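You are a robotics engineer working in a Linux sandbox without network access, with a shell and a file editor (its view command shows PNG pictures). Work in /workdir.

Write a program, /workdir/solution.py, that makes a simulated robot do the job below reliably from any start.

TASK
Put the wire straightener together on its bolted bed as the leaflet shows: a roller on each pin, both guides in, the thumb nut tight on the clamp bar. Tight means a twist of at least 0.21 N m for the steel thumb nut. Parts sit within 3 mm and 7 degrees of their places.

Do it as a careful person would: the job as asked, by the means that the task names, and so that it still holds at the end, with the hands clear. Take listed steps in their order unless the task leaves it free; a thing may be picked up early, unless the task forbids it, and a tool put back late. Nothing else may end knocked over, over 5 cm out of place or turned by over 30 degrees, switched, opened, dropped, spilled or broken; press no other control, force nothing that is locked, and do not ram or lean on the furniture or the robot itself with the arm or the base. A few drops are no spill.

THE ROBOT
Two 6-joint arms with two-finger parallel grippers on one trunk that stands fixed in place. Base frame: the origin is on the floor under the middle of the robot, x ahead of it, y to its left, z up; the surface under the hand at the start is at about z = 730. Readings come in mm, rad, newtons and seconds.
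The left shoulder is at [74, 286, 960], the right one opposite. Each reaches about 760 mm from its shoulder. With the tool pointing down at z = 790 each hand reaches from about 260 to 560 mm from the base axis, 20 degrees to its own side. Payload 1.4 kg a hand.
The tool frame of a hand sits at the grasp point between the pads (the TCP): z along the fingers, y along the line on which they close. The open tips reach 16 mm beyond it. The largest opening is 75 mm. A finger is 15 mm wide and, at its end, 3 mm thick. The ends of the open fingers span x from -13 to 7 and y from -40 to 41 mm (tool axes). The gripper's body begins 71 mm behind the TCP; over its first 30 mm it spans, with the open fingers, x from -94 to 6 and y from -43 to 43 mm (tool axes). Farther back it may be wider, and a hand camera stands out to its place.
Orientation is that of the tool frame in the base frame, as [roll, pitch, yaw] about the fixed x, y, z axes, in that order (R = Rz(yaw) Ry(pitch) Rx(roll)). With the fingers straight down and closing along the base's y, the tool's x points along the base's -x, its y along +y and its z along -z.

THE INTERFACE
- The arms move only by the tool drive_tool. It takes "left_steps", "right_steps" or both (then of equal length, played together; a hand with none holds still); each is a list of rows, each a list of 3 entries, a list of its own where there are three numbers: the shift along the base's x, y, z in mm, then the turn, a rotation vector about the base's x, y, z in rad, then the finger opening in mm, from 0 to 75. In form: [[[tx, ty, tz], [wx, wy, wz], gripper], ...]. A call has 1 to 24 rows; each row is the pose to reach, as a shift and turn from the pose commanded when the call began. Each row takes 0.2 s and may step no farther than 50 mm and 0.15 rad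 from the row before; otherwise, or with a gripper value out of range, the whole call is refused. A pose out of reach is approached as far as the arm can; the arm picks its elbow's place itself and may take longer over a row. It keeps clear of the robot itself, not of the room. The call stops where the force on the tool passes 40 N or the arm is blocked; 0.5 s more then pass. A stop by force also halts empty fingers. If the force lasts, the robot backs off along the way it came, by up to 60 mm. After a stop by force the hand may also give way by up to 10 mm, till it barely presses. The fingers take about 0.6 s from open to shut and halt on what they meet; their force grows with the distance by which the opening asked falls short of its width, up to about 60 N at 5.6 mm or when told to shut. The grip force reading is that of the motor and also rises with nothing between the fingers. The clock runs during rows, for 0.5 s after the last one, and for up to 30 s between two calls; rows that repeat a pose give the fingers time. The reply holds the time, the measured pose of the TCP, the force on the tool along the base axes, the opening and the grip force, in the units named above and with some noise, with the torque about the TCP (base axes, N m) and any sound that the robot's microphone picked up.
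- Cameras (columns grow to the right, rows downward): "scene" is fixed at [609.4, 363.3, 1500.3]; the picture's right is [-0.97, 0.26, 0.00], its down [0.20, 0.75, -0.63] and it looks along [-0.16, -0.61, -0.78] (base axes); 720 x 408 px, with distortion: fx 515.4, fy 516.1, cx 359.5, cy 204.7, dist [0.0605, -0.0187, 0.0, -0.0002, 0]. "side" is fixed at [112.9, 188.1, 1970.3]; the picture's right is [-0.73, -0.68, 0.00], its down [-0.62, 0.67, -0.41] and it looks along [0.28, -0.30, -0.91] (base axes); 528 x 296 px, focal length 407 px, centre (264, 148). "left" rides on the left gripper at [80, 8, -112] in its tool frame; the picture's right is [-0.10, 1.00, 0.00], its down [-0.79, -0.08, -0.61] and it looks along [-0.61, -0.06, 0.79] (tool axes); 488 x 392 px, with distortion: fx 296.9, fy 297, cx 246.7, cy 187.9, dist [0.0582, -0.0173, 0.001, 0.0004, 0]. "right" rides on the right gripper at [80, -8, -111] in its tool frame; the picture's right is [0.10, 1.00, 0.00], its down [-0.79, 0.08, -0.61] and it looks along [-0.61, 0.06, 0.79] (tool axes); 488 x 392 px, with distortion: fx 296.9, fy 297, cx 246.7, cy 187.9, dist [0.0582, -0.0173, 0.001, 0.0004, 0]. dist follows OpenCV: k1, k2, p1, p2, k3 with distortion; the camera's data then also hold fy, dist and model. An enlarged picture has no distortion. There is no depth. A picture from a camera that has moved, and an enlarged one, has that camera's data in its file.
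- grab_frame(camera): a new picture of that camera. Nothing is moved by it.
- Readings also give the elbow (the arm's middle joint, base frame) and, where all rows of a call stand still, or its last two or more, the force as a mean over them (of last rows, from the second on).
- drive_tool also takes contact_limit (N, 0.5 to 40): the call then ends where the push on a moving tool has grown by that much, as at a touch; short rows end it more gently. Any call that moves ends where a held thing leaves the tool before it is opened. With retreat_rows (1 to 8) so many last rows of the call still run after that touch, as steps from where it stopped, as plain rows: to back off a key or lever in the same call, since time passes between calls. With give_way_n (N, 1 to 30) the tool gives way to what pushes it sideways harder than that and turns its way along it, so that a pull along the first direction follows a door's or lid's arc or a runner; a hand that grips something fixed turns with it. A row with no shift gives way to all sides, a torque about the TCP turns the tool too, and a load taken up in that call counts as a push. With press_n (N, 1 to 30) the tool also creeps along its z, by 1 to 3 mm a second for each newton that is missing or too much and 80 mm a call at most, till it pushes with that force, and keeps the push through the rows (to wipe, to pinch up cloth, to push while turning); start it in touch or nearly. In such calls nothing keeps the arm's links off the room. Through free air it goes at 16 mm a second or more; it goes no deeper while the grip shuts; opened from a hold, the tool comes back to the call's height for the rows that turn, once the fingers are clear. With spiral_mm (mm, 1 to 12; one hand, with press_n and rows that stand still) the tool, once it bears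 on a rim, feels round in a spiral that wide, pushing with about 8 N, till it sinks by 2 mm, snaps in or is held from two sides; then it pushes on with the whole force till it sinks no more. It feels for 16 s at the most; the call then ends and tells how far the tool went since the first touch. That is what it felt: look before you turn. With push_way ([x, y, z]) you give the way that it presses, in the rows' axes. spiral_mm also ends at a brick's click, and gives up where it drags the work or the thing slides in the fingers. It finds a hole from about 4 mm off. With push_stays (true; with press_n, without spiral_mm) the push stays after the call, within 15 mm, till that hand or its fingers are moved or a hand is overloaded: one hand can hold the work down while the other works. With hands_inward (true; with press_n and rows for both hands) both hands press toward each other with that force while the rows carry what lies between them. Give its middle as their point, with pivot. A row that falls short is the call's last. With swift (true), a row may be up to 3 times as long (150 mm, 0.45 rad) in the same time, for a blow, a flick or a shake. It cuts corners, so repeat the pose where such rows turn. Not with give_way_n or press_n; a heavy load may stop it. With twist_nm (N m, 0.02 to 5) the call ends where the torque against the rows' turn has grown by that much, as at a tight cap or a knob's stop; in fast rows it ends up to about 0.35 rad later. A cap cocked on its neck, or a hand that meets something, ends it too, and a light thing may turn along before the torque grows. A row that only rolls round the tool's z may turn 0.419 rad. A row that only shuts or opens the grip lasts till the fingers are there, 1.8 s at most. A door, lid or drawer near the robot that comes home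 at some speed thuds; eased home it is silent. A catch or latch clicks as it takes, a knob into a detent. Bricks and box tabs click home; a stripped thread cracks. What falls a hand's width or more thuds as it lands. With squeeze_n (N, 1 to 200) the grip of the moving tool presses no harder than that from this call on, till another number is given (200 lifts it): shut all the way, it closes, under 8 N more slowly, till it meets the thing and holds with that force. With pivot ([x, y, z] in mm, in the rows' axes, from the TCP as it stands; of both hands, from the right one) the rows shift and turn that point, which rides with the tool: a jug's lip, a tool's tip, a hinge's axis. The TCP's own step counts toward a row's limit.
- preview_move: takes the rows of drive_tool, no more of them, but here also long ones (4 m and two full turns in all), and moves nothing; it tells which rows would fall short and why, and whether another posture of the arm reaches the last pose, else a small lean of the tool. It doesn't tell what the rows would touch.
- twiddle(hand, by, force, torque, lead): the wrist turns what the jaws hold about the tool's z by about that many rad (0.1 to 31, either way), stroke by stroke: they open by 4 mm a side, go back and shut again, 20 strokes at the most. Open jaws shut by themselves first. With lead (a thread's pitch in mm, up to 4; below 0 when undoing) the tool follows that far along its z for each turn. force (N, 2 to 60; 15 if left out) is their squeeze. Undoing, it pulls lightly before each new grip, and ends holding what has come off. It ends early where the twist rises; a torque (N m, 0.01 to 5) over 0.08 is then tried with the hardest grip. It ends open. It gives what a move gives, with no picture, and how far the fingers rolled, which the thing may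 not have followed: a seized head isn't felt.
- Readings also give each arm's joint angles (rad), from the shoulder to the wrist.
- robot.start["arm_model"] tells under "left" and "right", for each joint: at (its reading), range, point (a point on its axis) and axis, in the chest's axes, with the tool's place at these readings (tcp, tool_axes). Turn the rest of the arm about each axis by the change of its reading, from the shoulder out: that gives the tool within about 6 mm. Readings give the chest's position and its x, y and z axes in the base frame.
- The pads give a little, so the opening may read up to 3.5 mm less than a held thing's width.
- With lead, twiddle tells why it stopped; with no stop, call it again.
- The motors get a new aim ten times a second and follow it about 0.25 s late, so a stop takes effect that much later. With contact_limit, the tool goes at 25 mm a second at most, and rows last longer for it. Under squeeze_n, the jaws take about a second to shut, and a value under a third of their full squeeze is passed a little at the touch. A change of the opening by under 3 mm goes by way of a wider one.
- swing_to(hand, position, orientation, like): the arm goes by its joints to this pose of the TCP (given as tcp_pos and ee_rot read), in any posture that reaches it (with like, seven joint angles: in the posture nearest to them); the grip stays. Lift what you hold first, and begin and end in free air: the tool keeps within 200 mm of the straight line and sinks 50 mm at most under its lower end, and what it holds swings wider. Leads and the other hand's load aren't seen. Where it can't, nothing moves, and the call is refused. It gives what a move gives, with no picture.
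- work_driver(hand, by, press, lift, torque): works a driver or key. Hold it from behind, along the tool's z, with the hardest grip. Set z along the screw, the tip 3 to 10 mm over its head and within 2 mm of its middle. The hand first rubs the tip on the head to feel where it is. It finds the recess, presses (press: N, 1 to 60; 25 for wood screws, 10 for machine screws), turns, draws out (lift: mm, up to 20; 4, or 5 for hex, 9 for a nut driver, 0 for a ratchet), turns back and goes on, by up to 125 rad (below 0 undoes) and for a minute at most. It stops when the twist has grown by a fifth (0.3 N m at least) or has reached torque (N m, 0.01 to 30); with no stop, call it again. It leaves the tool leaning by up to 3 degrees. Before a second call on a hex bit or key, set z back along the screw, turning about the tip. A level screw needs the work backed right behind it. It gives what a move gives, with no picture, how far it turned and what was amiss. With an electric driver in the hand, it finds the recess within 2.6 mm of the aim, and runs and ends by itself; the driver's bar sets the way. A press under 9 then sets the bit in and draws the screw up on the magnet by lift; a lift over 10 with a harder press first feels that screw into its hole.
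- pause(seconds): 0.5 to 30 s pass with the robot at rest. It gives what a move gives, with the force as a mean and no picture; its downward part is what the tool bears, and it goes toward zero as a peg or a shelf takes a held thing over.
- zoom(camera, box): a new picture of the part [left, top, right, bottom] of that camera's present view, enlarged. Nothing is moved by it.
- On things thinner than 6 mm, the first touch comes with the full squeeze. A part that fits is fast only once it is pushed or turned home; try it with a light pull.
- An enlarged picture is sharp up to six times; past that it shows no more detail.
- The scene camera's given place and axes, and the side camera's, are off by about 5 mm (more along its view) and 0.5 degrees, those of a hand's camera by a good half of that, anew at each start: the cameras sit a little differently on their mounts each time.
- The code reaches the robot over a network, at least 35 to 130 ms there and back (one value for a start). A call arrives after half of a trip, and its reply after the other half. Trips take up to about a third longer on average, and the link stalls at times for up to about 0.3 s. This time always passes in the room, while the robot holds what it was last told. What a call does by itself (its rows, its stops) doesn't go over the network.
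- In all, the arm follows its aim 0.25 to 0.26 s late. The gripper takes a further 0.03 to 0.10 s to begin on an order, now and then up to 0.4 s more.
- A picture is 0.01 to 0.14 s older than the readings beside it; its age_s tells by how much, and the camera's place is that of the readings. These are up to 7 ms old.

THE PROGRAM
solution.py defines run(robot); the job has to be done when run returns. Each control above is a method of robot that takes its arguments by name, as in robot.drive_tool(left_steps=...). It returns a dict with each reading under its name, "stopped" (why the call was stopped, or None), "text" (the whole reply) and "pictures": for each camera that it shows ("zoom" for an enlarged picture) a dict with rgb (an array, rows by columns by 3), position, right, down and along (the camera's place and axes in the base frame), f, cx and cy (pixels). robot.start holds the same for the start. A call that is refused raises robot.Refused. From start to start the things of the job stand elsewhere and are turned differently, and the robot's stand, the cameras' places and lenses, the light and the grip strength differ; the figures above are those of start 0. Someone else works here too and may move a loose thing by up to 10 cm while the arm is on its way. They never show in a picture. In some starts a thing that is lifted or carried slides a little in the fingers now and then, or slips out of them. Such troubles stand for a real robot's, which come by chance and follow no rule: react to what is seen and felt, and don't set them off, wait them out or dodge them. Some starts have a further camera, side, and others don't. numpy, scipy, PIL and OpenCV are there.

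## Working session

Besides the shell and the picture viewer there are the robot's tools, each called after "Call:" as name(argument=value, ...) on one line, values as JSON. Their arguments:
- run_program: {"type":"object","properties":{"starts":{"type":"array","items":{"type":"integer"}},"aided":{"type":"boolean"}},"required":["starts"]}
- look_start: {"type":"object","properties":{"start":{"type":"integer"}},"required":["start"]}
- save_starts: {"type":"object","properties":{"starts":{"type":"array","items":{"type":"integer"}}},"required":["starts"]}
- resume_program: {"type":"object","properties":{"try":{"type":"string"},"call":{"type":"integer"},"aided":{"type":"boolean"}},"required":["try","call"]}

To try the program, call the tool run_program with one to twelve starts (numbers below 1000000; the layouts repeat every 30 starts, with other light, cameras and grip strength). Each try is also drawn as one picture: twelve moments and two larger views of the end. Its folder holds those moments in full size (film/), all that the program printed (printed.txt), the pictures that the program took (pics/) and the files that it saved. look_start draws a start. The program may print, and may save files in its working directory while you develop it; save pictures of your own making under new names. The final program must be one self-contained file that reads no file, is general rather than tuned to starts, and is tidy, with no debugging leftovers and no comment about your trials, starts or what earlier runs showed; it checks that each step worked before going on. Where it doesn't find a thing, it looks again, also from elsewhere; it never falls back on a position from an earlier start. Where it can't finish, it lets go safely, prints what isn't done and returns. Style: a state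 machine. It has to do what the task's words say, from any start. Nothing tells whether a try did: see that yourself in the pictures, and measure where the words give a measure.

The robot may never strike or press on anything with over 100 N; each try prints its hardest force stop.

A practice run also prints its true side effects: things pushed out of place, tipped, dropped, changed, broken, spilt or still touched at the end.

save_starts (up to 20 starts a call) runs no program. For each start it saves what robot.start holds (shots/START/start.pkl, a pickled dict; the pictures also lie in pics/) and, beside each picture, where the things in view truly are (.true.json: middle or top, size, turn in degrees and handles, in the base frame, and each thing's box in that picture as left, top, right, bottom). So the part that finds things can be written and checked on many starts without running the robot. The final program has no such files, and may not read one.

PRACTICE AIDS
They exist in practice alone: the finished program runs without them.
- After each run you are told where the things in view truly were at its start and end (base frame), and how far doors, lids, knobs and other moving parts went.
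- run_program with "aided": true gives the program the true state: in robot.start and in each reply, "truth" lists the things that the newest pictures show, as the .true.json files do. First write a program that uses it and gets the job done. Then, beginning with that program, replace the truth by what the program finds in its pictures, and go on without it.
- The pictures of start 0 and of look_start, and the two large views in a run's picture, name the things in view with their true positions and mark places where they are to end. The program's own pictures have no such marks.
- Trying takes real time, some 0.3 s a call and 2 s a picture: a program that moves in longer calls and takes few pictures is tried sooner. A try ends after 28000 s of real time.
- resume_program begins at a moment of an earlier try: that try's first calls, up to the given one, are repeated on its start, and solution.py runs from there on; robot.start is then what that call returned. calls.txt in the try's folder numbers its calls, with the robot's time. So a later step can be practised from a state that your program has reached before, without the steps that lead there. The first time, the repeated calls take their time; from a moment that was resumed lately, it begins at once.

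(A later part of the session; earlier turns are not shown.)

```bash
cd /workdir && cat src/p3_*.py
```

```text
# ---------------------------------------------------------------------------- pictures

class View:
    """A picture with its camera's pose, and the solids that may stand in its way."""

    def __init__(self, picture):
        self.rgb = picture["rgb"]
        self.size = np.array(self.rgb.shape[1::-1])
        self.focal = np.array([picture["f"], picture.get("fy", picture["f"])])
        self.centre = np.array([picture["cx"], picture["cy"]])
        self.lens = picture.get("dist", (0, 0))[:2]
        axes = np.transpose([picture[name] for name in ("right", "down", "along")])
        self.read_pose = pose_of(Rotation.from_matrix(axes).as_matrix(), picture["position"])
        self.pose = self.read_pose
        self.screens = []
        self.table = np.ones(3)
        self.fresh = 1.0                # how much each pixel may show a thing that has moved
        self.soft = softened(self.rgb)

    def excerpt(self, point, radius, scale):
        """The part of the picture round a point, at no more than so many pixels to the mm."""
        part = copy.copy(self)
        factor = min(1, scale / self.scale(point))
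        half = int(radius * self.scale(point) * factor) + 4
        corner = self.project(point) * factor - half
        smooth = cv2.GaussianBlur(self.rgb, (0, 0), max(0.1, 0.45 / factor - 0.3))
        part.rgb = cv2.warpAffine(smooth, np.c_[np.eye(2) * factor, -corner], (2 * half, 2 * half),
                                  borderMode=cv2.BORDER_REPLICATE)
        part.size, part.soft = np.array([2 * half, 2 * half]), softened(part.rgb)
        part.focal, part.centre = self.focal * factor, self.centre * factor - corner
        return part

    def seen_from(self, frame):
        """The same view, with its places given in another frame."""
        other = copy.copy(self)
        other.pose = inv(frame) @ self.pose
        other.screens = [solid.moved(inv(frame)) for solid in self.screens]
        return other

    def behind(self, solids):
        """The same view, with more solids standing in its way."""
        other = copy.copy(self)
        other.screens = self.screens + solids
        return other

    @property
    def eye(self):
        return self.pose[:3, 3]

    def bulge(self, flat):
        square = np.minimum((flat ** 2).sum(-1, keepdims=True), 2)
        return 1 + square * (self.lens[0] + square * self.lens[1])

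    def project(self, points):
        local = apply(inv(self.pose), points)
        flat = local[..., :2] / np.maximum(local[..., 2:], 1)
        return self.centre + self.focal * flat * self.bulge(flat)

    def ground(self, pixels, height=0):
        """Where the rays of these pixels come down to a height."""
        bent = (np.asarray(pixels) - self.centre) / self.focal
        flat = bent / self.bulge(bent / self.bulge(bent))
        rays = flat @ self.pose[:3, :2].T + self.pose[:3, 2]
        return self.eye + rays * (height - self.eye[2]) / np.minimum(rays[..., 2:], -1e-3)

    def inside(self, pixels, rim=3):
        return ((pixels > rim) & (pixels < self.size - 1 - rim)).all(-1)

    def scale(self, point):
        """Pixels to the millimetre at a point."""
        return self.focal[0] / max(10, (point - self.eye) @ self.pose[:3, 2])

    def box_round(self, points, most=6):
        """The box for an enlarged picture that shows all of these points."""
        pixels = self.project(points)
        low, high = pixels.min(0), pixels.max(0)
        half = self.size / 2 * np.clip(((high - low) / self.size).max(), 1 / most, 1)
        middle = np.clip((low + high) / 2, half, self.size - half)
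        return [int(round(value)) for value in (*(middle - half), *(middle + half))]

    def silhouette(self, corners):
        """A mask of the pixels that a body with these corners covers."""
        hull = cv2.convexHull(self.project(corners).astype("i4"))
        return cv2.fillConvexPoly(np.zeros(self.rgb.shape[:2], "f4"), hull, 1)

    def change_since(self, earlier):
        """How much, from 0 to 1, each pixel differs from an earlier picture of the same view."""
        return ramp(norm(self.soft - earlier.soft, axis=2), 0.02, 0.12)

    def outline(self, shape, pose, most=500):
        """A shape's visible edge points, their pixels and normals, and the share that shows."""
        rows = shape.edges(apply(inv(pose), self.eye))
        rows = rows[::max(1, len(rows) // most)]
        points = apply(pose, rows[:, :3])
        pixels = self.project(points)
        ways = self.project(points + 0.1 * rows[:, 3:] @ pose[:3, :3].T) - pixels
        normals = np.c_[-ways[:, 1], ways[:, 0]] / (norm(ways, axis=1, keepdims=True) + 1e-9)
        seen = self.inside(pixels)
        seen[seen] = ~hidden(self.eye, points[seen], self.screens)
        return points[seen], pixels[seen], normals[seen], seen.mean()

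    def edges_near(self, pixels, normals, reach):
        """Offsets along each normal at which the picture changes most, and how clearly."""
        offsets = np.arange(-reach - 1, reach + 1.01, 0.5)
        across = pixels[:, None] + offsets[:, None] * normals[:, None]
        along = np.c_[-normals[:, 1], normals[:, 0]][:, None]
        lines = [sample(self.soft, across + step * along, cv2.INTER_CUBIC) for step in (-1.5, 0, 1.5)]
        profile = sum(lines) / 3
        change = norm(profile[:, 2:] - profile[:, :-2], axis=2) / np.sqrt(3)
        askew = norm(lines[2] - lines[0], axis=2)[:, 2:-2] / np.sqrt(3) / 3
        before, here, after = change[:, :-2], change[:, 1:-1], change[:, 2:]
        fine = np.clip((before - after) / np.minimum(before - 2 * here + after, -1e-9), -1, 1)
        peak = np.where((here >= before) & (here > after), here, 0) ** 2
        clarity = peak / (peak + 0.012 ** 2) / (1 + (askew / (0.35 * here + 1e-6)) ** 4)
        return offsets[2:-2] + fine / 4, clarity

    def edge_maps(self, blur):
        """For eight directions, how much more the picture changes that way than the others."""
        dx, dy = (cv2.Sobel(self.soft, -1, *order) for order in ((1, 0), (0, 1)))
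        maps = np.array([np.minimum(norm(dx * np.cos(a) + dy * np.sin(a), axis=2), 0.35)
                         for a in np.arange(8) * np.pi / 8], "f4")
        return np.array([cv2.GaussianBlur(m, (0, 0), blur) for m in maps - maps.mean(0)])


def softened(rgb):
    return cv2.GaussianBlur(np.sqrt(rgb.astype("f4") / 255), (0, 0), 0.8)


def sample(image, pixels, how=cv2.INTER_LINEAR):
    pixels = np.asarray(pixels, "f4")
    return cv2.remap(image, pixels[..., 0], pixels[..., 1], how, borderMode=cv2.BORDER_REPLICATE)


@dataclass
class Fit:
    pose: np.ndarray
    support: float = 0.0        # the share of the visible edges that the picture bears out
    shown: float = 0.0          # the share of the edges that are in sight
    doubt: np.ndarray = field(default_factory=lambda: np.full(6, np.inf))
    evidence: float = 0.0       # how much distinct outline is borne out, less what is not


def fit(view, shape, guess, doubt, widths=(3, 2, 1.4, 1, 0.7), start=None, pivot=None):
    """Draws a shape's edges onto those of the picture. The pose is held to the guess as firmly
    as the doubt (about the pivot) asks, and the search narrows through the widths (pixels)."""
    pose = guess if start is None else start
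    anchor = guess[:3, 3] if pivot is None else pivot
    result = Fit(pose)
    for width in widths:
        points, pixels, normals, shown = view.outline(shape, pose)
        if len(points) < 12:
            return Fit(pose)
        offsets, clarity = view.edges_near(pixels, normals, np.ceil(3 * width))
        pivot = apply(pose @ inv(guess), anchor)
        local = apply(inv(view.pose), points)
        pull = np.c_[normals, -(normals * local[:, :2]).sum(1) / local[:, 2]]
        pull = (pull * view.focal[0] / local[:, 2:]) @ view.pose[:3, :3].T
        slopes = np.c_[pull, np.cross(points - pivot, pull)]
        strayed, step = twist_of(pose @ inv(guess), anchor), np.zeros(6)
        for _ in range(4):
            misses = (slopes @ step)[:, None] - offsets
            shares = clarity * np.exp(-0.5 * (misses / width) ** 2)
            total = shares.sum(1)
            trust = total / (total + 0.15)
            weights = trust * min(1, 80 / len(points)) / max(0.7, width / 2) ** 2
            miss = (shares * misses).sum(1) / (total + 1e-9)
            stiffness = slopes.T @ (slopes * weights[:, None]) + np.diag(doubt ** -2.0)
            step -= np.linalg.solve(stiffness,
                                    slopes.T @ (weights * miss) + (strayed + step) / doubt ** 2)
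        pose = motion(step, pivot) @ pose
        cells = np.unique(pixels // (2.5 * view.scale(pivot)) @ (1, 1e4), return_inverse=True)[1]
        evidence = ((trust - 0.35) / np.bincount(cells)[cells]).sum()
        result = Fit(pose, trust.mean(), shown, np.sqrt(np.diag(inv(stiffness))), evidence)
    return result


def likeliest(fits):
    """The first fit, which is the expected one, unless another explains clearly more."""
    best = max(fits, key=lambda found: found.evidence)
    return best if best.evidence > 1.25 * fits[0].evidence + 1 else fits[0]


def slide_scores(view, maps, shape, pose, reach):
    """How well a shape's edges match when the picture of it slides by up to reach pixels."""
    _, pixels, normals, _ = view.outline(shape, pose, 200)
    sectors = np.round(np.arctan2(normals[:, 1], normals[:, 0]) / np.pi * 8).astype(int) % 8
    scores = np.zeros((2 * reach + 1, 2 * reach + 1), "f4")
    for (u, v), sector in zip(pixels.round().astype(int), sectors):
        scores += maps[sector, v:v + 2 * reach + 1, u:u + 2 * reach + 1]
    return scores / max(20, len(pixels))


def best_slides(view, maps, shape, poses, reach, count):
    """The best few distinct matches, as (score, pose, slide in pixels), among sliding poses."""
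    maps = np.pad(maps, ((0, 0), (reach, reach), (reach, reach)))
    found = []
    for pose in poses:
        scores = slide_scores(view, maps, shape, pose, reach)
        rows, columns = np.nonzero(scores == maximum_filter(scores, 9))
        for i in np.argsort(-scores[rows, columns])[:count]:
            found.append((scores[rows[i], columns[i]], pose, np.array([columns[i], rows[i]]) - reach))
    kept = []
    for score, pose, slide in sorted(found, key=lambda match: -match[0]):
        if len(kept) < count and not any(
                norm(slide - near) < 4 and norm(between(pose, like)[3:]) < 14 * DEG
                for _, like, near in kept):
            kept.append((score, pose, slide))
    return kept


def find_camera(view, doubt, wide=False):
    """Corrects the view's pose by the edges of the bed, if they bear it out; gives the fit."""
    starts = [np.eye(4)]
    if wide:
        sight = -view.eye
        poses = [motion(np.r_[sight * farther, sight / norm(sight) * roll * DEG])
                 for roll in range(-6, 7, 2) for farther in (-0.04, 0, 0.04)]
        for _, pose, slide in best_slides(view, view.edge_maps(2), BED, poses, 55, 2):
            starts.append(shift(view.pose[:3, :2] @ slide / view.scale(np.zeros(3))) @ pose)
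    blur = max(3.0, view.scale(np.zeros(3)) * min(doubt[0], 1.2))
    widths = [*np.geomspace(blur, 2, 3), 1.4, 1, 0.7]
    best = max((fit(view, BED, np.eye(4), doubt, widths, start, view.eye) for start in starts),
               key=lambda found: found.support)
    if best.support > 0.5:
        view.pose = inv(best.pose) @ view.pose
    return best
```

```bash
cd /workdir && cat src/p4_*.py
```

```text
# ---------------------------------------------------------------------------- finding things

WORK_AREA = ((-330, 250), (-470, 400))


def grid(xs, ys, step, height=0):
    """Points of a level grid, with x along the first index."""
    x, y = np.meshgrid(np.arange(*xs, step), np.arange(*ys, step), indexing="ij")
    return np.stack([x, y, np.full(x.shape, height)], -1).astype(float)


def likeness(colour, rgb, table):
    """How much, from 0 to 1, pixels look like a colour, taking the table for a middle grey."""
    red, green, blue = np.moveaxis(np.log((rgb + 6.0) / (table + 6.0)), -1, 0)
    light, warmth = (red + green + blue) / 3, red - blue
    tint = np.hypot(red - green, green - blue)
    if colour == "table":
        return ramp(tint, 0.16, 0.08) * ramp(light, -0.85, -0.65)
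    if colour == "green":
        return ramp(green - (red + blue) / 2, 0.08, 0.16) * ramp(green - red, 0.05, 0.15)
    if colour == "black":
        return ramp(light, -0.2, -0.7) * ramp(tint, 0.5, 0.3)
    if colour == "grey":
        return ramp(tint, 0.45, 0.25) * ramp(light, -1.1, -0.7)
    if colour == "red":
        return ramp(red - green, 0.25, 0.45) * ramp(red - 2 * green + blue, 0.05, 0.3)
    if colour == "yellow":
        glare = 1 + ramp(rgb[..., 0], 240, 255)
        return ramp(warmth * glare, 0.12, 0.3) * ramp((green - blue) * glare, 0.08, 0.2)
    return ramp(tint, 0.12, 0.25)


def find_bed(view):
    """The bed's pose in the frame that the view's pose is given in, by its colour and edges."""
    step = 4
    points = grid((100, 900), (-600, 600), step, TABLE_HEIGHT + 14)
    pixels = view.project(points)
    colours, seen = sample(view.rgb, pixels), view.inside(pixels)
    near = seen & (norm(points[..., :2] - (450, 0), axis=-1) < 300)
    green = (likeness("green", colours, np.median(colours[near], 0)) * seen).astype("f4")
    cells, best = grid((-160, 161), (-160, 161), step), (-np.inf,)
    for yaw in np.arange(0, 180, 4) * DEG:
        beyond = (abs(apply(about(Z, -yaw), cells)[..., :2]) - (65, 115)).max(-1)
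        match = cv2.filter2D(green, -1, (beyond < 0) - 1.5 * ((beyond > 8) & (beyond < 22)))
        if match.max() > best[0]:
            best = match.max(), points[np.unravel_index(match.argmax(), match.shape)], yaw
    _, centre, yaw = best
    poses = [shift(centre[:2], TABLE_HEIGHT) @ about(Z, yaw + (half + nudge) * DEG)
             for half in (0, 180) for nudge in (-4, -2, 0, 2, 4)]
    fits = [fit(view, BED, slid(view, pose, slide), spread(10, 6, 0.5, 3), (2, 1.4, 1, 0.7))
            for _, pose, slide in best_slides(view, view.edge_maps(1), BED, poses, 12, 4)]
    return max(fits, key=lambda found: found.support)


def slid(view, pose, slide, rise=0.01):
    """The pose, shifted so that its picture slides by so many pixels. The shift is mostly level;
    rise tells how likely a shift up or down is against a level one."""
    centre = pose[:3, 3]
    step = view.ground(view.project(centre) + slide, centre[2]) - centre
    ray = centre + step - view.eye
    weighted = ray / (1, 1, rise ** 2)
    return shift(step - ray * (step @ weighted) / (ray @ weighted)) @ pose


def tile_boxes(view, points):
    """Overlapping boxes for enlarged pictures that together show these points in detail."""
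    pixels = view.project(points)
    pixels = pixels[view.inside(pixels)]
    size = view.size / np.clip(1.3 / view.scale(np.zeros(3)), 2, 4)
    low, high = pixels.min(0), np.maximum(pixels.max(0) - size, pixels.min(0))
    overlap = 60 * view.scale(np.zeros(3))
    counts = np.ceil((high - low) / (size - overlap)).astype(int) + 1
    corners = itertools.product(*[np.linspace(*ends) for ends in zip(low, high, counts)])
    corners = [np.minimum(corner, view.size - size) for corner in corners]
    return [[int(value) for value in (*corner, *(corner + size))] for corner in corners
            if (abs(pixels - corner - size / 2) < size / 2 - overlap / 3).all(1).any()]


def table_colour(view, things=()):
    """The colour of the bare table in a picture."""
    pixels = grid((4, view.size[0] - 4), (4, view.size[1] - 4), 12)[..., :2].reshape(-1, 2)
    points = view.ground(pixels)
    bare = (abs(points[:, :2] - (-70, -40)) < (235, 350)).all(1)
    solids = [BED.solids[0], *view.screens, *[s for thing in things for s in thing.solids()]]
    bare[bare] = ~hidden(view.eye, points[bare] + 0.5 * Z, solids)
    colours = sample(cv2.blur(view.rgb, (3, 3)), pixels[None, bare | (bare.sum() < 20)])[0]
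    colours = colours.astype(float)
    hues = np.log(colours[:, [0, 2]] + 6) - np.log(colours[:, 1:2] + 6)
    plain = norm(hues, axis=1) < 0.35
    common = np.median(hues[plain | ~plain.any()], 0)
    apart = norm(hues - common, axis=1)
    return np.median(colours[apart <= np.quantile(apart, 0.4)], 0)


def colours_of(view, kind, pose):
    """Colours that a picture has inside a thing's outline, and just outside it."""
    corners = apply(pose, kind.corners)
    hull = cv2.convexHull(view.project(corners).astype("f4"))[:, 0]
    rim = np.vstack([hull + share * (np.roll(hull, 1, 0) - hull) for share in (0, 0.33, 0.67)])
    middle = view.project(pose[:3, 3])
    outward = (rim - middle) / norm(rim - middle, axis=1, keepdims=True)
    within = np.vstack([middle + part * (rim - middle) for part in (0.4, 0.6, 0.8)])
    beyond = rim + outward * (2 + 4 * view.scale(pose[:3, 3]))
    for pixels, height in ((within, pose[2, 3]), (beyond, corners[:, 2].min() + 2)):
        seen = view.inside(pixels) & ~hidden(view.eye, view.ground(pixels, height), view.screens)
        yield sample(view.rgb, pixels[None])[0, seen] if seen.any() else view.table[None]


def colour_match(view, kind, pose):
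    """How well a thing's colour fills its outline, less how much it spills beyond it."""
    inside, outside = colours_of(view, kind, pose)
    glare = 0.7 * ramp(inside.min(1), 235, 250)
    within = np.maximum(likeness(kind.colour, inside, view.table), glare).mean()
    beyond = likeness(kind.colour, outside, view.table).mean()
    if kind.colour == "grey":
        return within - 0.7 * ramp(likeness("green", inside, view.table).mean(), 0.6, 0.95)
    return min(1, within * (2 if kind.colour == "black" else 1)) - 0.6 * beyond


def rated(view, kind, found):
    """A fit as a thing, scored by its edges and its colour."""
    score = found.support * ramp(colour_match(view, kind, found.pose), -0.2, 0.7)
    return Thing(kind, found.pose, score * ramp(found.shown, 0.2, 0.7), view.eye)


def locate(view, kind, poses, radius, doubt, tries=4):
    """The best match for a thing within a radius of any of these poses, which share a place."""
    centre, extent = poses[0][:3, 3], norm(kind.size) / 2
    coarse = view.excerpt(centre, extent + radius, min(1.5, 32 / extent))
    reach = int(radius * coarse.scale(centre)) + 2
    blur = max(2, 1.5 * view.scale(centre) / coarse.scale(centre))
    widths = (*np.geomspace(blur, 1.4, 3), 1, 0.7)
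    matches = best_slides(coarse, coarse.edge_maps(1.2), kind.shape, poses, reach, tries)
    starts = [slid(coarse, pose, slide, doubt[2] / radius) for _, pose, slide in matches]
    starts += list(poses) if len(poses) == 1 else []
    fits = [fit(view, kind.shape, shift(Z * (centre[2] - start[2, 3])) @ start, doubt, widths, start)
            for start in starts]
    return max((rated(view, kind, found) for found in fits), key=lambda thing: thing.score)


def roller_or_nut(view, thing):
    """Tells the two discs apart, by their bores and by how dark their sides are."""
    roller, nut = (fit(view, kind.shape, thing.pose, spread(5, 1, 0.2, 5)) for kind in (ROLLER, NUT))
    within, _ = colours_of(view, ROLLER, roller.pose)
    light = np.quantile(np.log((within + 6.0) / (view.table + 6.0)).mean(1), 0.15)
    if (roller.support - nut.support + 0.06) / 0.04 - (light + 1.05) / 0.3 > 0:
        return rated(view, ROLLER, roller)
    return rated(view, NUT, nut)


def any_yaw(kind, rest, place):
    """The poses of a thing that rests on a place in one way, however it is turned there."""
    turns = kind.turns if abs(rest[2, 2]) > 0.999 else 1
    return shift(place) @ about(Z, np.arange(0, 360 / turns, 6) * DEG if turns else [0]) @ rest


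def upright(pose):
    return pose[2, 2] > 0.9


def on_bed(points):
    return (abs(points[..., :2]) < (62, 112)).all(-1)


def hole_lead(view, pose):
    """How much more a guide's near face shows its hole at this pose than end for end."""
    face = np.sign(apply(inv(pose), view.eye)[0]) * GUIDE.size[0] / 2

    def colour(z):
        spots = np.c_[np.full(8, face), polygon(1, 8, 0, z)]
        return sample(view.soft, view.project(apply(pose, spots))[None])[0].mean(0)

    plain = np.median([colour(z) for z in (-12, 0, 12)], 0)
    return norm(colour(GUIDE_HOLE) - plain) - norm(colour(-GUIDE_HOLE) - plain)


def likely_places(view, kind, known, room):
    """Places, best first, where a picture has an unknown patch of this kind's size and colour."""
    step = 2
    points = grid(*WORK_AREA, step, kind.size[2] / 2)
    pixels = view.project(points)
    seen = view.inside(pixels)
    seen[seen] = room.shows_table(view, pixels[seen])
    image = (likeness(kind.colour, view.rgb, view.table) * view.fresh).astype("f4")
    if kind.colour == "grey":
        slope = np.hypot(*[cv2.Sobel(view.soft.mean(2), -1, *way) for way in ((1, 0), (0, 1))])
        image *= ramp(slope, 0.04, 0.2)
    for thing in known:
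        if thing.kind.colour == kind.colour:
            image *= 1 - view.silhouette(thing.corners)
    patch = sample(image, pixels) * seen
    width = np.sqrt(kind.size[0] * kind.size[1]) / 2.5 / step
    patch = cv2.GaussianBlur(patch, (0, 0), width) - cv2.GaussianBlur(patch, (0, 0), 2.2 * width)
    peaks = (patch == maximum_filter(patch, int(3 * width))) & (patch > 0.04) & seen
    return points[peaks][np.argsort(-patch[peaks])]


def toward(eye, point, height):
    """Where the ray from an eye through a point comes to a height."""
    return eye + (point - eye) * (height - eye[2]) / (point[2] - eye[2])


def footings(eye, point, half, solids, margin):
    """The spots on the table and on top of solids where a thing with this half height could
    rest and be seen toward a point, the highest first."""
    spots = {0: toward(eye, point, half) - half * Z}
    for solid in solids:
        top = solid.corners[:, 2].max()
        spot = toward(eye, point, top + half) - half * Z
        if top < 45 and solid.distance(spot - Z) < margin:
            spots[round(top / 2)] = spot
    return [spots[level] for level in sorted(spots, reverse=True)]


def sunk(thing, solids):
    """Whether the upper half of a thing would lie within one of the solids."""
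    points = (thing.at + thing.corners) / 2
    points[:, 2] = np.maximum(points[:, 2], thing.at[2])
    return any(solid.distance(points).min() < -1.5 for solid in solids)


def detect(view, kind, known, room, fallen):
    """What seems to be of this kind in a picture, besides the known things. One that may have
    fallen is looked for in every way to rest, and on other things too."""
    solids = BED.solids + [solid for thing in known for solid in thing.solids()]
    view = view.behind(solids)
    places = likely_places(view, kind, known, room)
    if fallen:
        guesses = [(rest, spot) for place in places[:kind.count + 3] for rest in kind.rests
                   for spot in footings(view.eye, place, rest[2, 3], solids, 3)]
    else:
        guesses = [(kind.rests[0], place * (1, 1, 0)) for place in places[~on_bed(places)][:kind.count + 3]]
    found = [locate(view, kind, any_yaw(kind, rest, spot), 8 + max(kind.size) / 4,
                    spread(5, 3, 8, 15) if spot[2] > 1 else spread(5, 0.7, 0.2, 15)) for rest, spot in guesses]
    if kind in (ROLLER, NUT) and not fallen:
        found = [roller_or_nut(view, thing) for thing in found]
    return [thing for thing in found if room.on_table(thing.at) and not (fallen and sunk(thing, solids))]


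def in_both(views, kind, poses, doubt):
    """The match for a thing near these poses that two views bear out best."""
    found = []
    for first, second in (views, views[::-1]):
        one = locate(first, kind, poses, 16, doubt)
        two = locate(second, kind, [one.pose], 2 * doubt[2] + 3, doubt)
        for _ in range(3 if doubt[2] > 1 else 0):
            one = locate(first, kind, [two.pose], 2 * doubt[2], doubt, 2)
            two = locate(second, kind, [one.pose], 2 * doubt[2], doubt, 2)
        agreement = ramp(norm(one.at - two.at), 9, 4.5)
        found.append(Thing(kind, two.pose, np.sqrt(one.score * two.score) * agreement))
    return max(found, key=lambda thing: thing.score)


def closer_look(views, kind, lead, solids):
    """How a thing of this kind may lie where a lead was seen, by two views from near by: level
    on the table or on something else, or failing that, leaning on something."""
    guesses = [(rest, spot) for rest in kind.rests
               for spot in footings(lead.seen_from, lead.at, rest[2, 3], solids, 12)]
    found = [in_both(views, kind, any_yaw(kind, *guess), spread(5, 0.5, 0.1, 15)) for guess in guesses]
    if max(thing.score for thing in found) < 0.55:
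        for rest, spot in [guess for guess in guesses if guess[1][2] > 1]:
            middle = toward(lead.seen_from, lead.at, rest[2, 3] + 0.7 * spot[2])
            poses = np.vstack([any_yaw(kind, about(X, lean * DEG) @ pose_of(rest[:3, :3]), middle)
                               for lean in (15, 35)])
            found.append(in_both(views, kind, poses, spread(5, 4, 10, 15)))
            found[-1].score -= 0.06
    return [thing for thing in found if not sunk(thing, solids)]


def overlap(one, other):
    """Whether two things would take up the same space. A pin may stand in the other's hole."""
    pairs = ((one, other), (other, one))
    if any(a.kind is PIN and upright(a.pose) and b.kind in (RACK, BLOCK, ROLLER) for a, b in pairs):
        return False
    return any((solid.distance(np.vstack([b.at, 0.3 * b.at + 0.7 * b.corners])) < 0).any()
               for a, b in pairs for solid in a.solids())


def sift(found, known, least=0.45, spare=0):
    """The best of the finds, as many as are missing of each kind and none within another."""
    kept = list(known)
    for thing in sorted(found, key=lambda thing: -thing.score):
        enough = sum(other.kind is thing.kind for other in kept) >= thing.kind.count + spare
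        if thing.score > least and not enough and not any(overlap(thing, other) for other in kept):
            kept.append(thing)
    return kept[len(known):]


def table_edges(view, stand):
    """The x of the table's near edge and the y of its right edge, where the wall stands."""
    step = 3
    points = grid((-450, 120), (-600, 200), step)
    pixels = view.project(points)
    seen = view.inside(pixels)
    seen[seen] = ~hidden(view.eye, points[seen], [stand])
    bare = (likeness("table", sample(view.rgb, pixels), view.table) - 0.45) * seen
    xs, ys = points[:, 0, 0], points[0, :, 1]
    near = xs[np.cumsum(bare[::-1, ys > -330].mean(1))[::-1].argmax()]
    right = ys[np.cumsum(bare[xs > -230, ::-1].mean(0))[::-1].argmax()]
    return min(near, -150), min(right, -250)


def true_base(view, base):
    """The robot's base frame, shifted so that the front edge of its stand lies where it shows."""
    light = np.log(view.rgb.mean(2) + 6).astype("f4")
    points = grid((STAND_FRONT - 28, STAND_FRONT + 28), (-420, 300), 1, STAND_TOP)[:, ::5]
    pixels = view.project(apply(base, points))
    across = sample(light, pixels) * view.inside(pixels).all(0)
    steps = np.clip(across[:-4] - across[4:], -0.3, 0.3).mean(1)
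    return base @ shift(points[steps.argmax() + 2, 0, 0] - STAND_FRONT, 0, 0) if steps.max() > 0.04 else base


def find_easel(view):
    """The pose of the easel, by the rim of the bright leaflet that leans on it."""
    light = cv2.GaussianBlur(np.log(view.rgb.min(2) + 6.0).astype("f4"), (0, 0), 1.2)
    places, found = grid((80, 300), (-220, 120), 7).reshape(-1, 1, 3), []
    for yaw in np.arange(-24, 25, 2) * DEG:
        corners = view.project(places + apply(about(Z, yaw), LEAFLET))
        sides = np.roll(corners, -1, 1) - corners
        normals = sides[..., ::-1] * (1, -1) / norm(sides, axis=-1, keepdims=True)
        normals *= np.sign((normals * corners).sum((1, 2), keepdims=True)
                           - (normals * corners[:, :1]).sum((1, 2), keepdims=True))
        rim = np.hstack([corners + share * sides for share in np.arange(0.03, 1, 0.06)])
        outward = 3 * np.tile(normals, (1, rim.shape[1] // 4, 1))
        steps = sample(light, rim - outward) - sample(light, rim + outward)
        scores = (np.clip(steps, -0.2, 0.3) * view.inside(rim)).mean(1)
        found.append((scores.max(), yaw, scores.argmax()))
    _, yaw, best = max(found)
    return shift(places[best, 0]) @ about(Z, yaw)
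```

```bash
cd /workdir && cat src/p5_*.py
```

```text
# ---------------------------------------------------------------------------- the arms

FLIP = np.diag([-1.0, 1, -1, 1])        # the tool pointing down, its camera toward -x
REST = shift(200, 0, 35) @ FLIP         # where a hand waits, seen from its shoulder
SHOULDERS = {"left": (60, 300, 960), "right": (60, -300, 960)}
UPPER_ARM, FOREARM, WRIST, FLANGE = 264, (245, 60), 74, (44, 166.3)
LINKS = [(shift(0, 0, 0), Z), (shift(20, 0, 0), Y),
         (shift(0, 0, UPPER_ARM) @ about(Y, -np.pi / 2), Y),
         (shift(FOREARM[0], 0, FOREARM[1]) @ about(Y, -np.pi / 2), Y),
         (shift(0, 0, -WRIST), X), (shift(0, 0, 0), -Z)]
JOINT_RANGES = np.array([(-2.5, 2.5), (-1.53, 2.05), (0.3, 3.0), (-1.51, 1.51), (-1.51, 1.51),
                         (-2.05, 2.05)])
LONGEST_SPAN = 514                      # from the shoulder to the wrist
YAW_PLAY = 0.13 * DEG                   # the first joint's backlash, which no reading shows
FRICTION = np.array([0.08, 0.2, 0.18, 0.5, 0.38, 0.4]) * DEG   # how far each joint trails its aim


class Setback(Exception):
    """A step did not work out."""


def joint_frames(joints):
    """The frames of the six joints and of the tool, seen from the shoulder."""
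    frames = [np.eye(4)]
    for (link, axis), angle in zip(LINKS, np.moveaxis(joints, -1, 0)):
        frames.append(frames[-1] @ link @ about(axis, angle))
    return frames[1:] + [frames[-1] @ shift(-FLANGE[0], 0, -FLANGE[1]) @ FLIP]


def forward(joints):
    return joint_frames(joints)[-1]


def backward(tools):
    """Joint angles for tool poses seen from the shoulder, and the span that each takes."""
    wrist = (tools @ (-FLANGE[0], 0, -FLANGE[1], 1))[..., :3]
    yaw = np.arctan2(wrist[..., 1], wrist[..., 0])
    way = (about(Z, -yaw) @ tools)[..., :3, 2]
    pitch, side = np.arctan2(way[..., 0], -way[..., 2]), np.arcsin(np.clip(way[..., 1], -1, 1))
    rest = about(X, -side) @ about(Y, pitch) @ about(Z, -yaw) @ tools @ FLIP
    out = np.hypot(wrist[..., 0], wrist[..., 1]) - 20 - WRIST * np.sin(pitch)
    up = wrist[..., 2] + WRIST * np.cos(pitch)
    span, forearm = np.hypot(out, up), np.hypot(*FOREARM)
    bend = np.arccos(np.clip((span ** 2 - UPPER_ARM ** 2 - forearm ** 2) / (2 * UPPER_ARM * forearm),
                             -1, 1))
    rise = np.arctan2(up, out) + np.arctan2(forearm * np.sin(bend), UPPER_ARM + forearm * np.cos(bend))
    elbow = bend + np.arctan2(FOREARM[1], FOREARM[0])
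    roll = -np.arctan2(rest[..., 1, 0], rest[..., 0, 0])
    return np.stack([yaw, np.pi / 2 - rise, elbow, np.pi / 2 + rise - elbow - pitch, side, roll],
                    -1), span


def eased(count):
    """Shares of a way for so many rows, starting and ending softly."""
    return (1 - np.cos(np.arange(1, count + 1) / count * np.pi)) / 2


def in_steps(poses, pace, turn, least=1):
    """The way through poses, from the first one on, in steps of less than pace and turn."""
    rows = []
    for start, end in zip(poses, poses[1:]):
        twist = between(start, end)
        count = max(least, int(max(norm(twist[:3]) / pace, norm(twist[3:]) / turn)) + 1)
        rows += [motion(twist * (i + 1) / count, start[:3, 3]) @ start for i in range(count)]
    return rows


def pose_gap(one, other):
    """About how far the parts of a hand move between two poses."""
    return norm(between(one, other) * (1, 1, 1, 100, 100, 100))


def rows_needed(twist, pace, turn=0.13):
    return max(1, int(np.ceil(1.57 * max(norm(twist[:3]) / pace, norm(twist[3:]) / turn))))


class Arm:
    """One arm: where its hand truly is, and how to get it to a pose in spite of soft joints."""

    def __init__(self, robot, side):
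        self.robot, self.side = robot, side
        self.shoulder = shift(SHOULDERS[side])
        self.errors = np.zeros(18)      # joint zeros, the shoulder's place, the hand's place
        self.local = np.eye(4)          # what the last picture of the bed left unexplained
        self.sightings = []
        self.command = self.reading_in(robot.start)
        self.joints = backward(self.command)[0]
        self.slack = 0.0                # where the first joint stands in its backlash
        self.sag = np.zeros(6)          # how far each joint comes to rest short of its aim
        self.sag_doubt = 9.0            # the variance of that, over that of a single stop
        self.command_known = True
        self.trail = []                 # the commands that it has last gone through
        self.opening = 75.0
        self.load = np.empty((0, 3))    # the corners of what it holds, in the tool frame
        self.rests = []                 # the poses in which it can wait, the outermost last
        self.parked = None              # the one in which it waits
        self.other = None
        self.shunned = []               # poses in which the present step has gone wrong
        self.reply = robot.start
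        self.lens = View(robot.start["pictures"][side])
        self.read_mount = inv(shift(SHOULDERS[side]) @ self.command) @ self.lens.read_pose
        self.mount = self.read_mount

    # ---- where the hand is

    def reading_in(self, reply):
        rotation = Rotation.from_euler("xyz", reply[self.side + "_ee_rot"]).as_matrix()
        return pose_of(rotation, np.subtract(reply[self.side + "_tcp_pos"], SHOULDERS[self.side]))

    def note(self, reading):
        joints = backward(reading)[0]
        self.slack = np.clip(self.slack + joints[0] - self.joints[0], -YAW_PLAY, YAW_PLAY)
        self.joints = joints

    @property
    def links(self):
        return self.joints - np.eye(6)[0] * self.slack

    @property
    def gap(self):
        """The measured opening of the fingers."""
        return self.reply[self.side + "_opening"]

    def model(self, links, errors):
        return (self.shoulder @ motion(errors[6:12]) @ forward(links + errors[:6])
                @ motion(errors[12:]))

    def tool_at(self, links):
        return self.local @ self.model(links, self.errors)

    @property
    def tool(self):
        return self.tool_at(self.links)

    def links_for(self, tools):
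        origin = self.local @ self.shoulder @ motion(self.errors[6:12])
        joints, span = backward(inv(origin) @ tools @ inv(motion(self.errors[12:])))
        return joints - self.errors[:6], span

    def within_reach(self, tool, span=LONGEST_SPAN):
        """The pose, drawn in toward the shoulder as far as it is out of reach."""
        for _ in range(3):
            inward = (self.shoulder[:3, 3] - tool[:3, 3]) * (1, 1, 0)
            tool = shift(inward / norm(inward) * max(0, self.links_for(tool)[1] - span)) @ tool
        return tool

    def learn_place(self, tool, trust):
        """Takes in that the hand is truly at this pose, and fits the arm's errors anew."""
        near = [s for s in self.sightings if norm(s[0] - self.links) < 6 * DEG]
        self.sightings = [s for s in self.sightings if not any(s is n for n in near[1:])]
        self.sightings.append((self.links, tool, trust))
        links, tools, trusts = (np.array(column) for column in zip(*self.sightings))
        doubt = np.r_[np.full(6, 3.5 * DEG), spread(14, 2, 0.1, 0.6), spread(1, 1, 0.4, 0.4)]

        def misses(errors):
            now = self.model(links, errors)
            turns = Rotation.from_matrix(now[:, :3, :3] @ tools[:, :3, :3].transpose(0, 2, 1))
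            off = np.c_[now[:, :3, 3] - tools[:, :3, 3], turns.as_rotvec()] / spread(1, 1, 0.3, 0.3)
            return np.r_[(off * trusts[:, None]).ravel(), errors / doubt]

        self.errors = least_squares(misses, self.errors, x_scale=doubt, loss="soft_l1",
                                    f_scale=2, max_nfev=8).x
        self.local = tool @ inv(self.model(self.links, self.errors))

    # ---- its camera

    def picture(self, points=None, most=3):
        """A picture from the hand's camera; an enlarged one if points to be shown are given."""
        if points is None:
            view = View(self.robot.grab_frame(camera=self.side)["pictures"][self.side])
        else:
            self.lens.pose = self.tool @ self.mount
            box = self.lens.box_round(points, most)
            view = View(self.robot.zoom(camera=self.side, box=box)["pictures"]["zoom"])
        self.note(inv(shift(SHOULDERS[self.side])) @ view.read_pose @ inv(self.read_mount))
        view.pose = self.tool @ self.mount
        return view

    def find_fingers(self, view):
        """Measures how the camera sits on the hand, by the outline of the open fingers."""
        view = view.seen_from(view.pose @ inv(self.read_mount))
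        outline = finger_outline(self.gap)
        _, _, slide = best_slides(view, view.edge_maps(1.5), outline, [np.eye(4)], 22, 1)[0]
        start = shift(view.pose[:3, :2] @ slide / view.scale(np.zeros(3)))
        found = fit(view, outline, np.eye(4), spread(4, 4, 0.3, 0.3), (3, 2, 2, 1.4, 1), start)
        if found.support > 0.6:
            self.mount = inv(found.pose) @ self.read_mount
        return found.support > 0.6

    # ---- moving

    def drive(self, aims, **options):
        """Drives through poses as the motors read them. Tells whether it got to the last one."""
        rows = in_steps([self.command, *aims], 48, 0.145)
        for batch in (rows[first:first + 24] for first in range(0, len(rows), 24)):
            twists = [between(self.command, row) for row in batch]
            steps = [[twist[:3].tolist(), twist[3:].tolist(), self.opening] for twist in twists]
            self.reply = self.robot.drive_tool(**{self.side + "_steps": steps}, **options)
            self.note(self.reading_in(self.reply))
            if self.reply["stopped"] or "out of reach" in self.reply["text"]:
                self.command, self.command_known = forward(self.joints + self.sag), False
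                self.trail += batch[:np.argmin([pose_gap(self.command, row) for row in batch])]
                return False
            self.command, self.trail = batch[-1], self.trail[-60:] + batch
        return True

    def send(self, aims):
        """Drives through poses. Where the arm cannot go on, it goes a little way back as it came."""
        if self.drive(aims):
            return
        stopped, trail, way = self.reply["stopped"], self.trail, []
        while trail and not stopped and (not way or pose_gap(self.command, way[-1]) < 25):
            way.append(trail.pop())
        self.drive(way)
        self.trail = trail
        raise Setback(stopped or f"the {self.side} arm falls short")

    def follow(self, tools, rest=2, free=True):
        """Takes the hand through poses, one to a row. Each joint is aimed as far ahead as its
        friction holds it back; in free air its sag is learnt from where it stops."""
        links = np.vstack([self.links, self.links_for(np.array(tools))[0]])
        rows = np.arange(1, len(links))
        heading = links[np.minimum(rows + 1, rows[-1])] - links[np.maximum(rows - 6, 0)]
        heading = np.clip(heading / (0.08 * DEG), -1, 1)
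        aims = links[1:] + self.sag + heading * FRICTION
        aims[:, 0] += heading[:, 0] * YAW_PLAY + (1 - abs(heading[:, 0])) * self.slack
        margin = 0 if self.command_known else 3 * DEG
        aims = np.clip(aims, *(JOINT_RANGES + (margin, -margin)).T)
        self.send(forward(np.vstack([aims] + [aims[-1:]] * rest)))
        if free and not self.command_known:
            self.command, self.command_known = forward(aims[-1] + self.links - links[-1]), True
        elif free:
            self.sag_doubt += 0.2 + abs(links[-1] - links[0]).max() / (15 * DEG)
            gain = self.sag_doubt / (self.sag_doubt + 1)
            self.sag += gain * np.clip(links[-1] - self.links, -0.03, 0.03)
            self.sag_doubt *= 1 - gain

    def glide(self, goal, pace=12, rest=2, free=True):
        """Goes straight to a pose, by at most pace mm a row."""
        start = self.tool
        twist = between(start, goal)
        tools = [motion(twist * share, start[:3, 3]) @ start
                 for share in eased(rows_needed(twist, pace))]
        self.follow([self.within_reach(tool) for tool in tools], rest, free)

    def trace(self, poses, pace=2.5, turn=0.06):
        """Goes slowly from pose to pose, in touch with the work."""
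        self.follow([self.within_reach(tool) for tool in in_steps(poses, pace, turn, 2)], free=False)

    def clear(self, tool, room, extra=0):
        """The pose, moved up and away till the hand and its load are clear of everything."""
        points = apply(tool, np.vstack([hand_points(self.opening), self.load]))
        return self.within_reach(shift(room.way_out(points, extra)) @ tool, LONGEST_SPAN - 7)

    def travel(self, goal, room, extra=0):
        """Swings over everything on the table to the nearest clear pose to a goal."""
        self.local, self.parked = np.eye(4), None
        ends = np.array([self.clear(self.tool, room), self.clear(goal, room, extra)])
        way = np.linspace(*self.links_for(ends)[0], 14)[1:-1]
        bulge = 14 * min(1, norm(between(*ends)[:3]) / 150)
        way = [self.clear(self.tool_at(links), room, extra + bulge * min(i + 1, 12 - i, 3) / 3)
               for i, links in enumerate(way)]
        path = [self.tool, ends[0], *way, ends[1]]
        twists = [between(*pair) for pair in zip(path, path[1:])]
        rows = np.cumsum([0] + [max(norm(t[:3]) / 42, norm(t[3:]) / 0.135, 1e-6) for t in twists])
        places = np.interp(eased(int(1.57 * rows[-1]) + 2) * rows[-1], rows, np.arange(len(path)))
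        legs = np.minimum(places.astype(int), len(twists) - 1)
        self.follow([motion(twists[leg] * (place - leg), path[leg][:3, 3]) @ path[leg]
                     for leg, place in zip(legs, places)])

    def sparing_yaw(self, goal, point):
        """The goal, leant about a point so that the first joint need not turn by a hair."""
        change = self.links_for(goal)[0][0] - self.links[0]
        if abs(change) > 0.3 * DEG:
            return goal
        wrist = apply(goal, (-FLANGE[0], 0, -FLANGE[1]))
        outward = (wrist - self.shoulder[:3, 3]) * (1, 1, 0)
        return motion(np.r_[0, 0, 0, outward * change / (wrist - point)[2]], point) @ goal

    def settle(self, goal, point, tolerance, pace=12, tries=3):
        """Goes to a pose and corrects until a point that rides with the hand is in its place."""
        for _ in range(tries):
            aim = self.sparing_yaw(goal, point)
            self.glide(aim, pace)
            if norm(twist_of(self.tool @ inv(aim), point)[:3] * (1, 1, 0.6)) < tolerance:
                break

    def set_fingers(self, opening, **options):
        self.opening = float(np.clip(opening, 0, 75))
        self.sag_doubt += 1
        if not self.drive([self.command] * 2, **options) and self.reply["stopped"]:
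            raise Setback(self.reply["stopped"])
```

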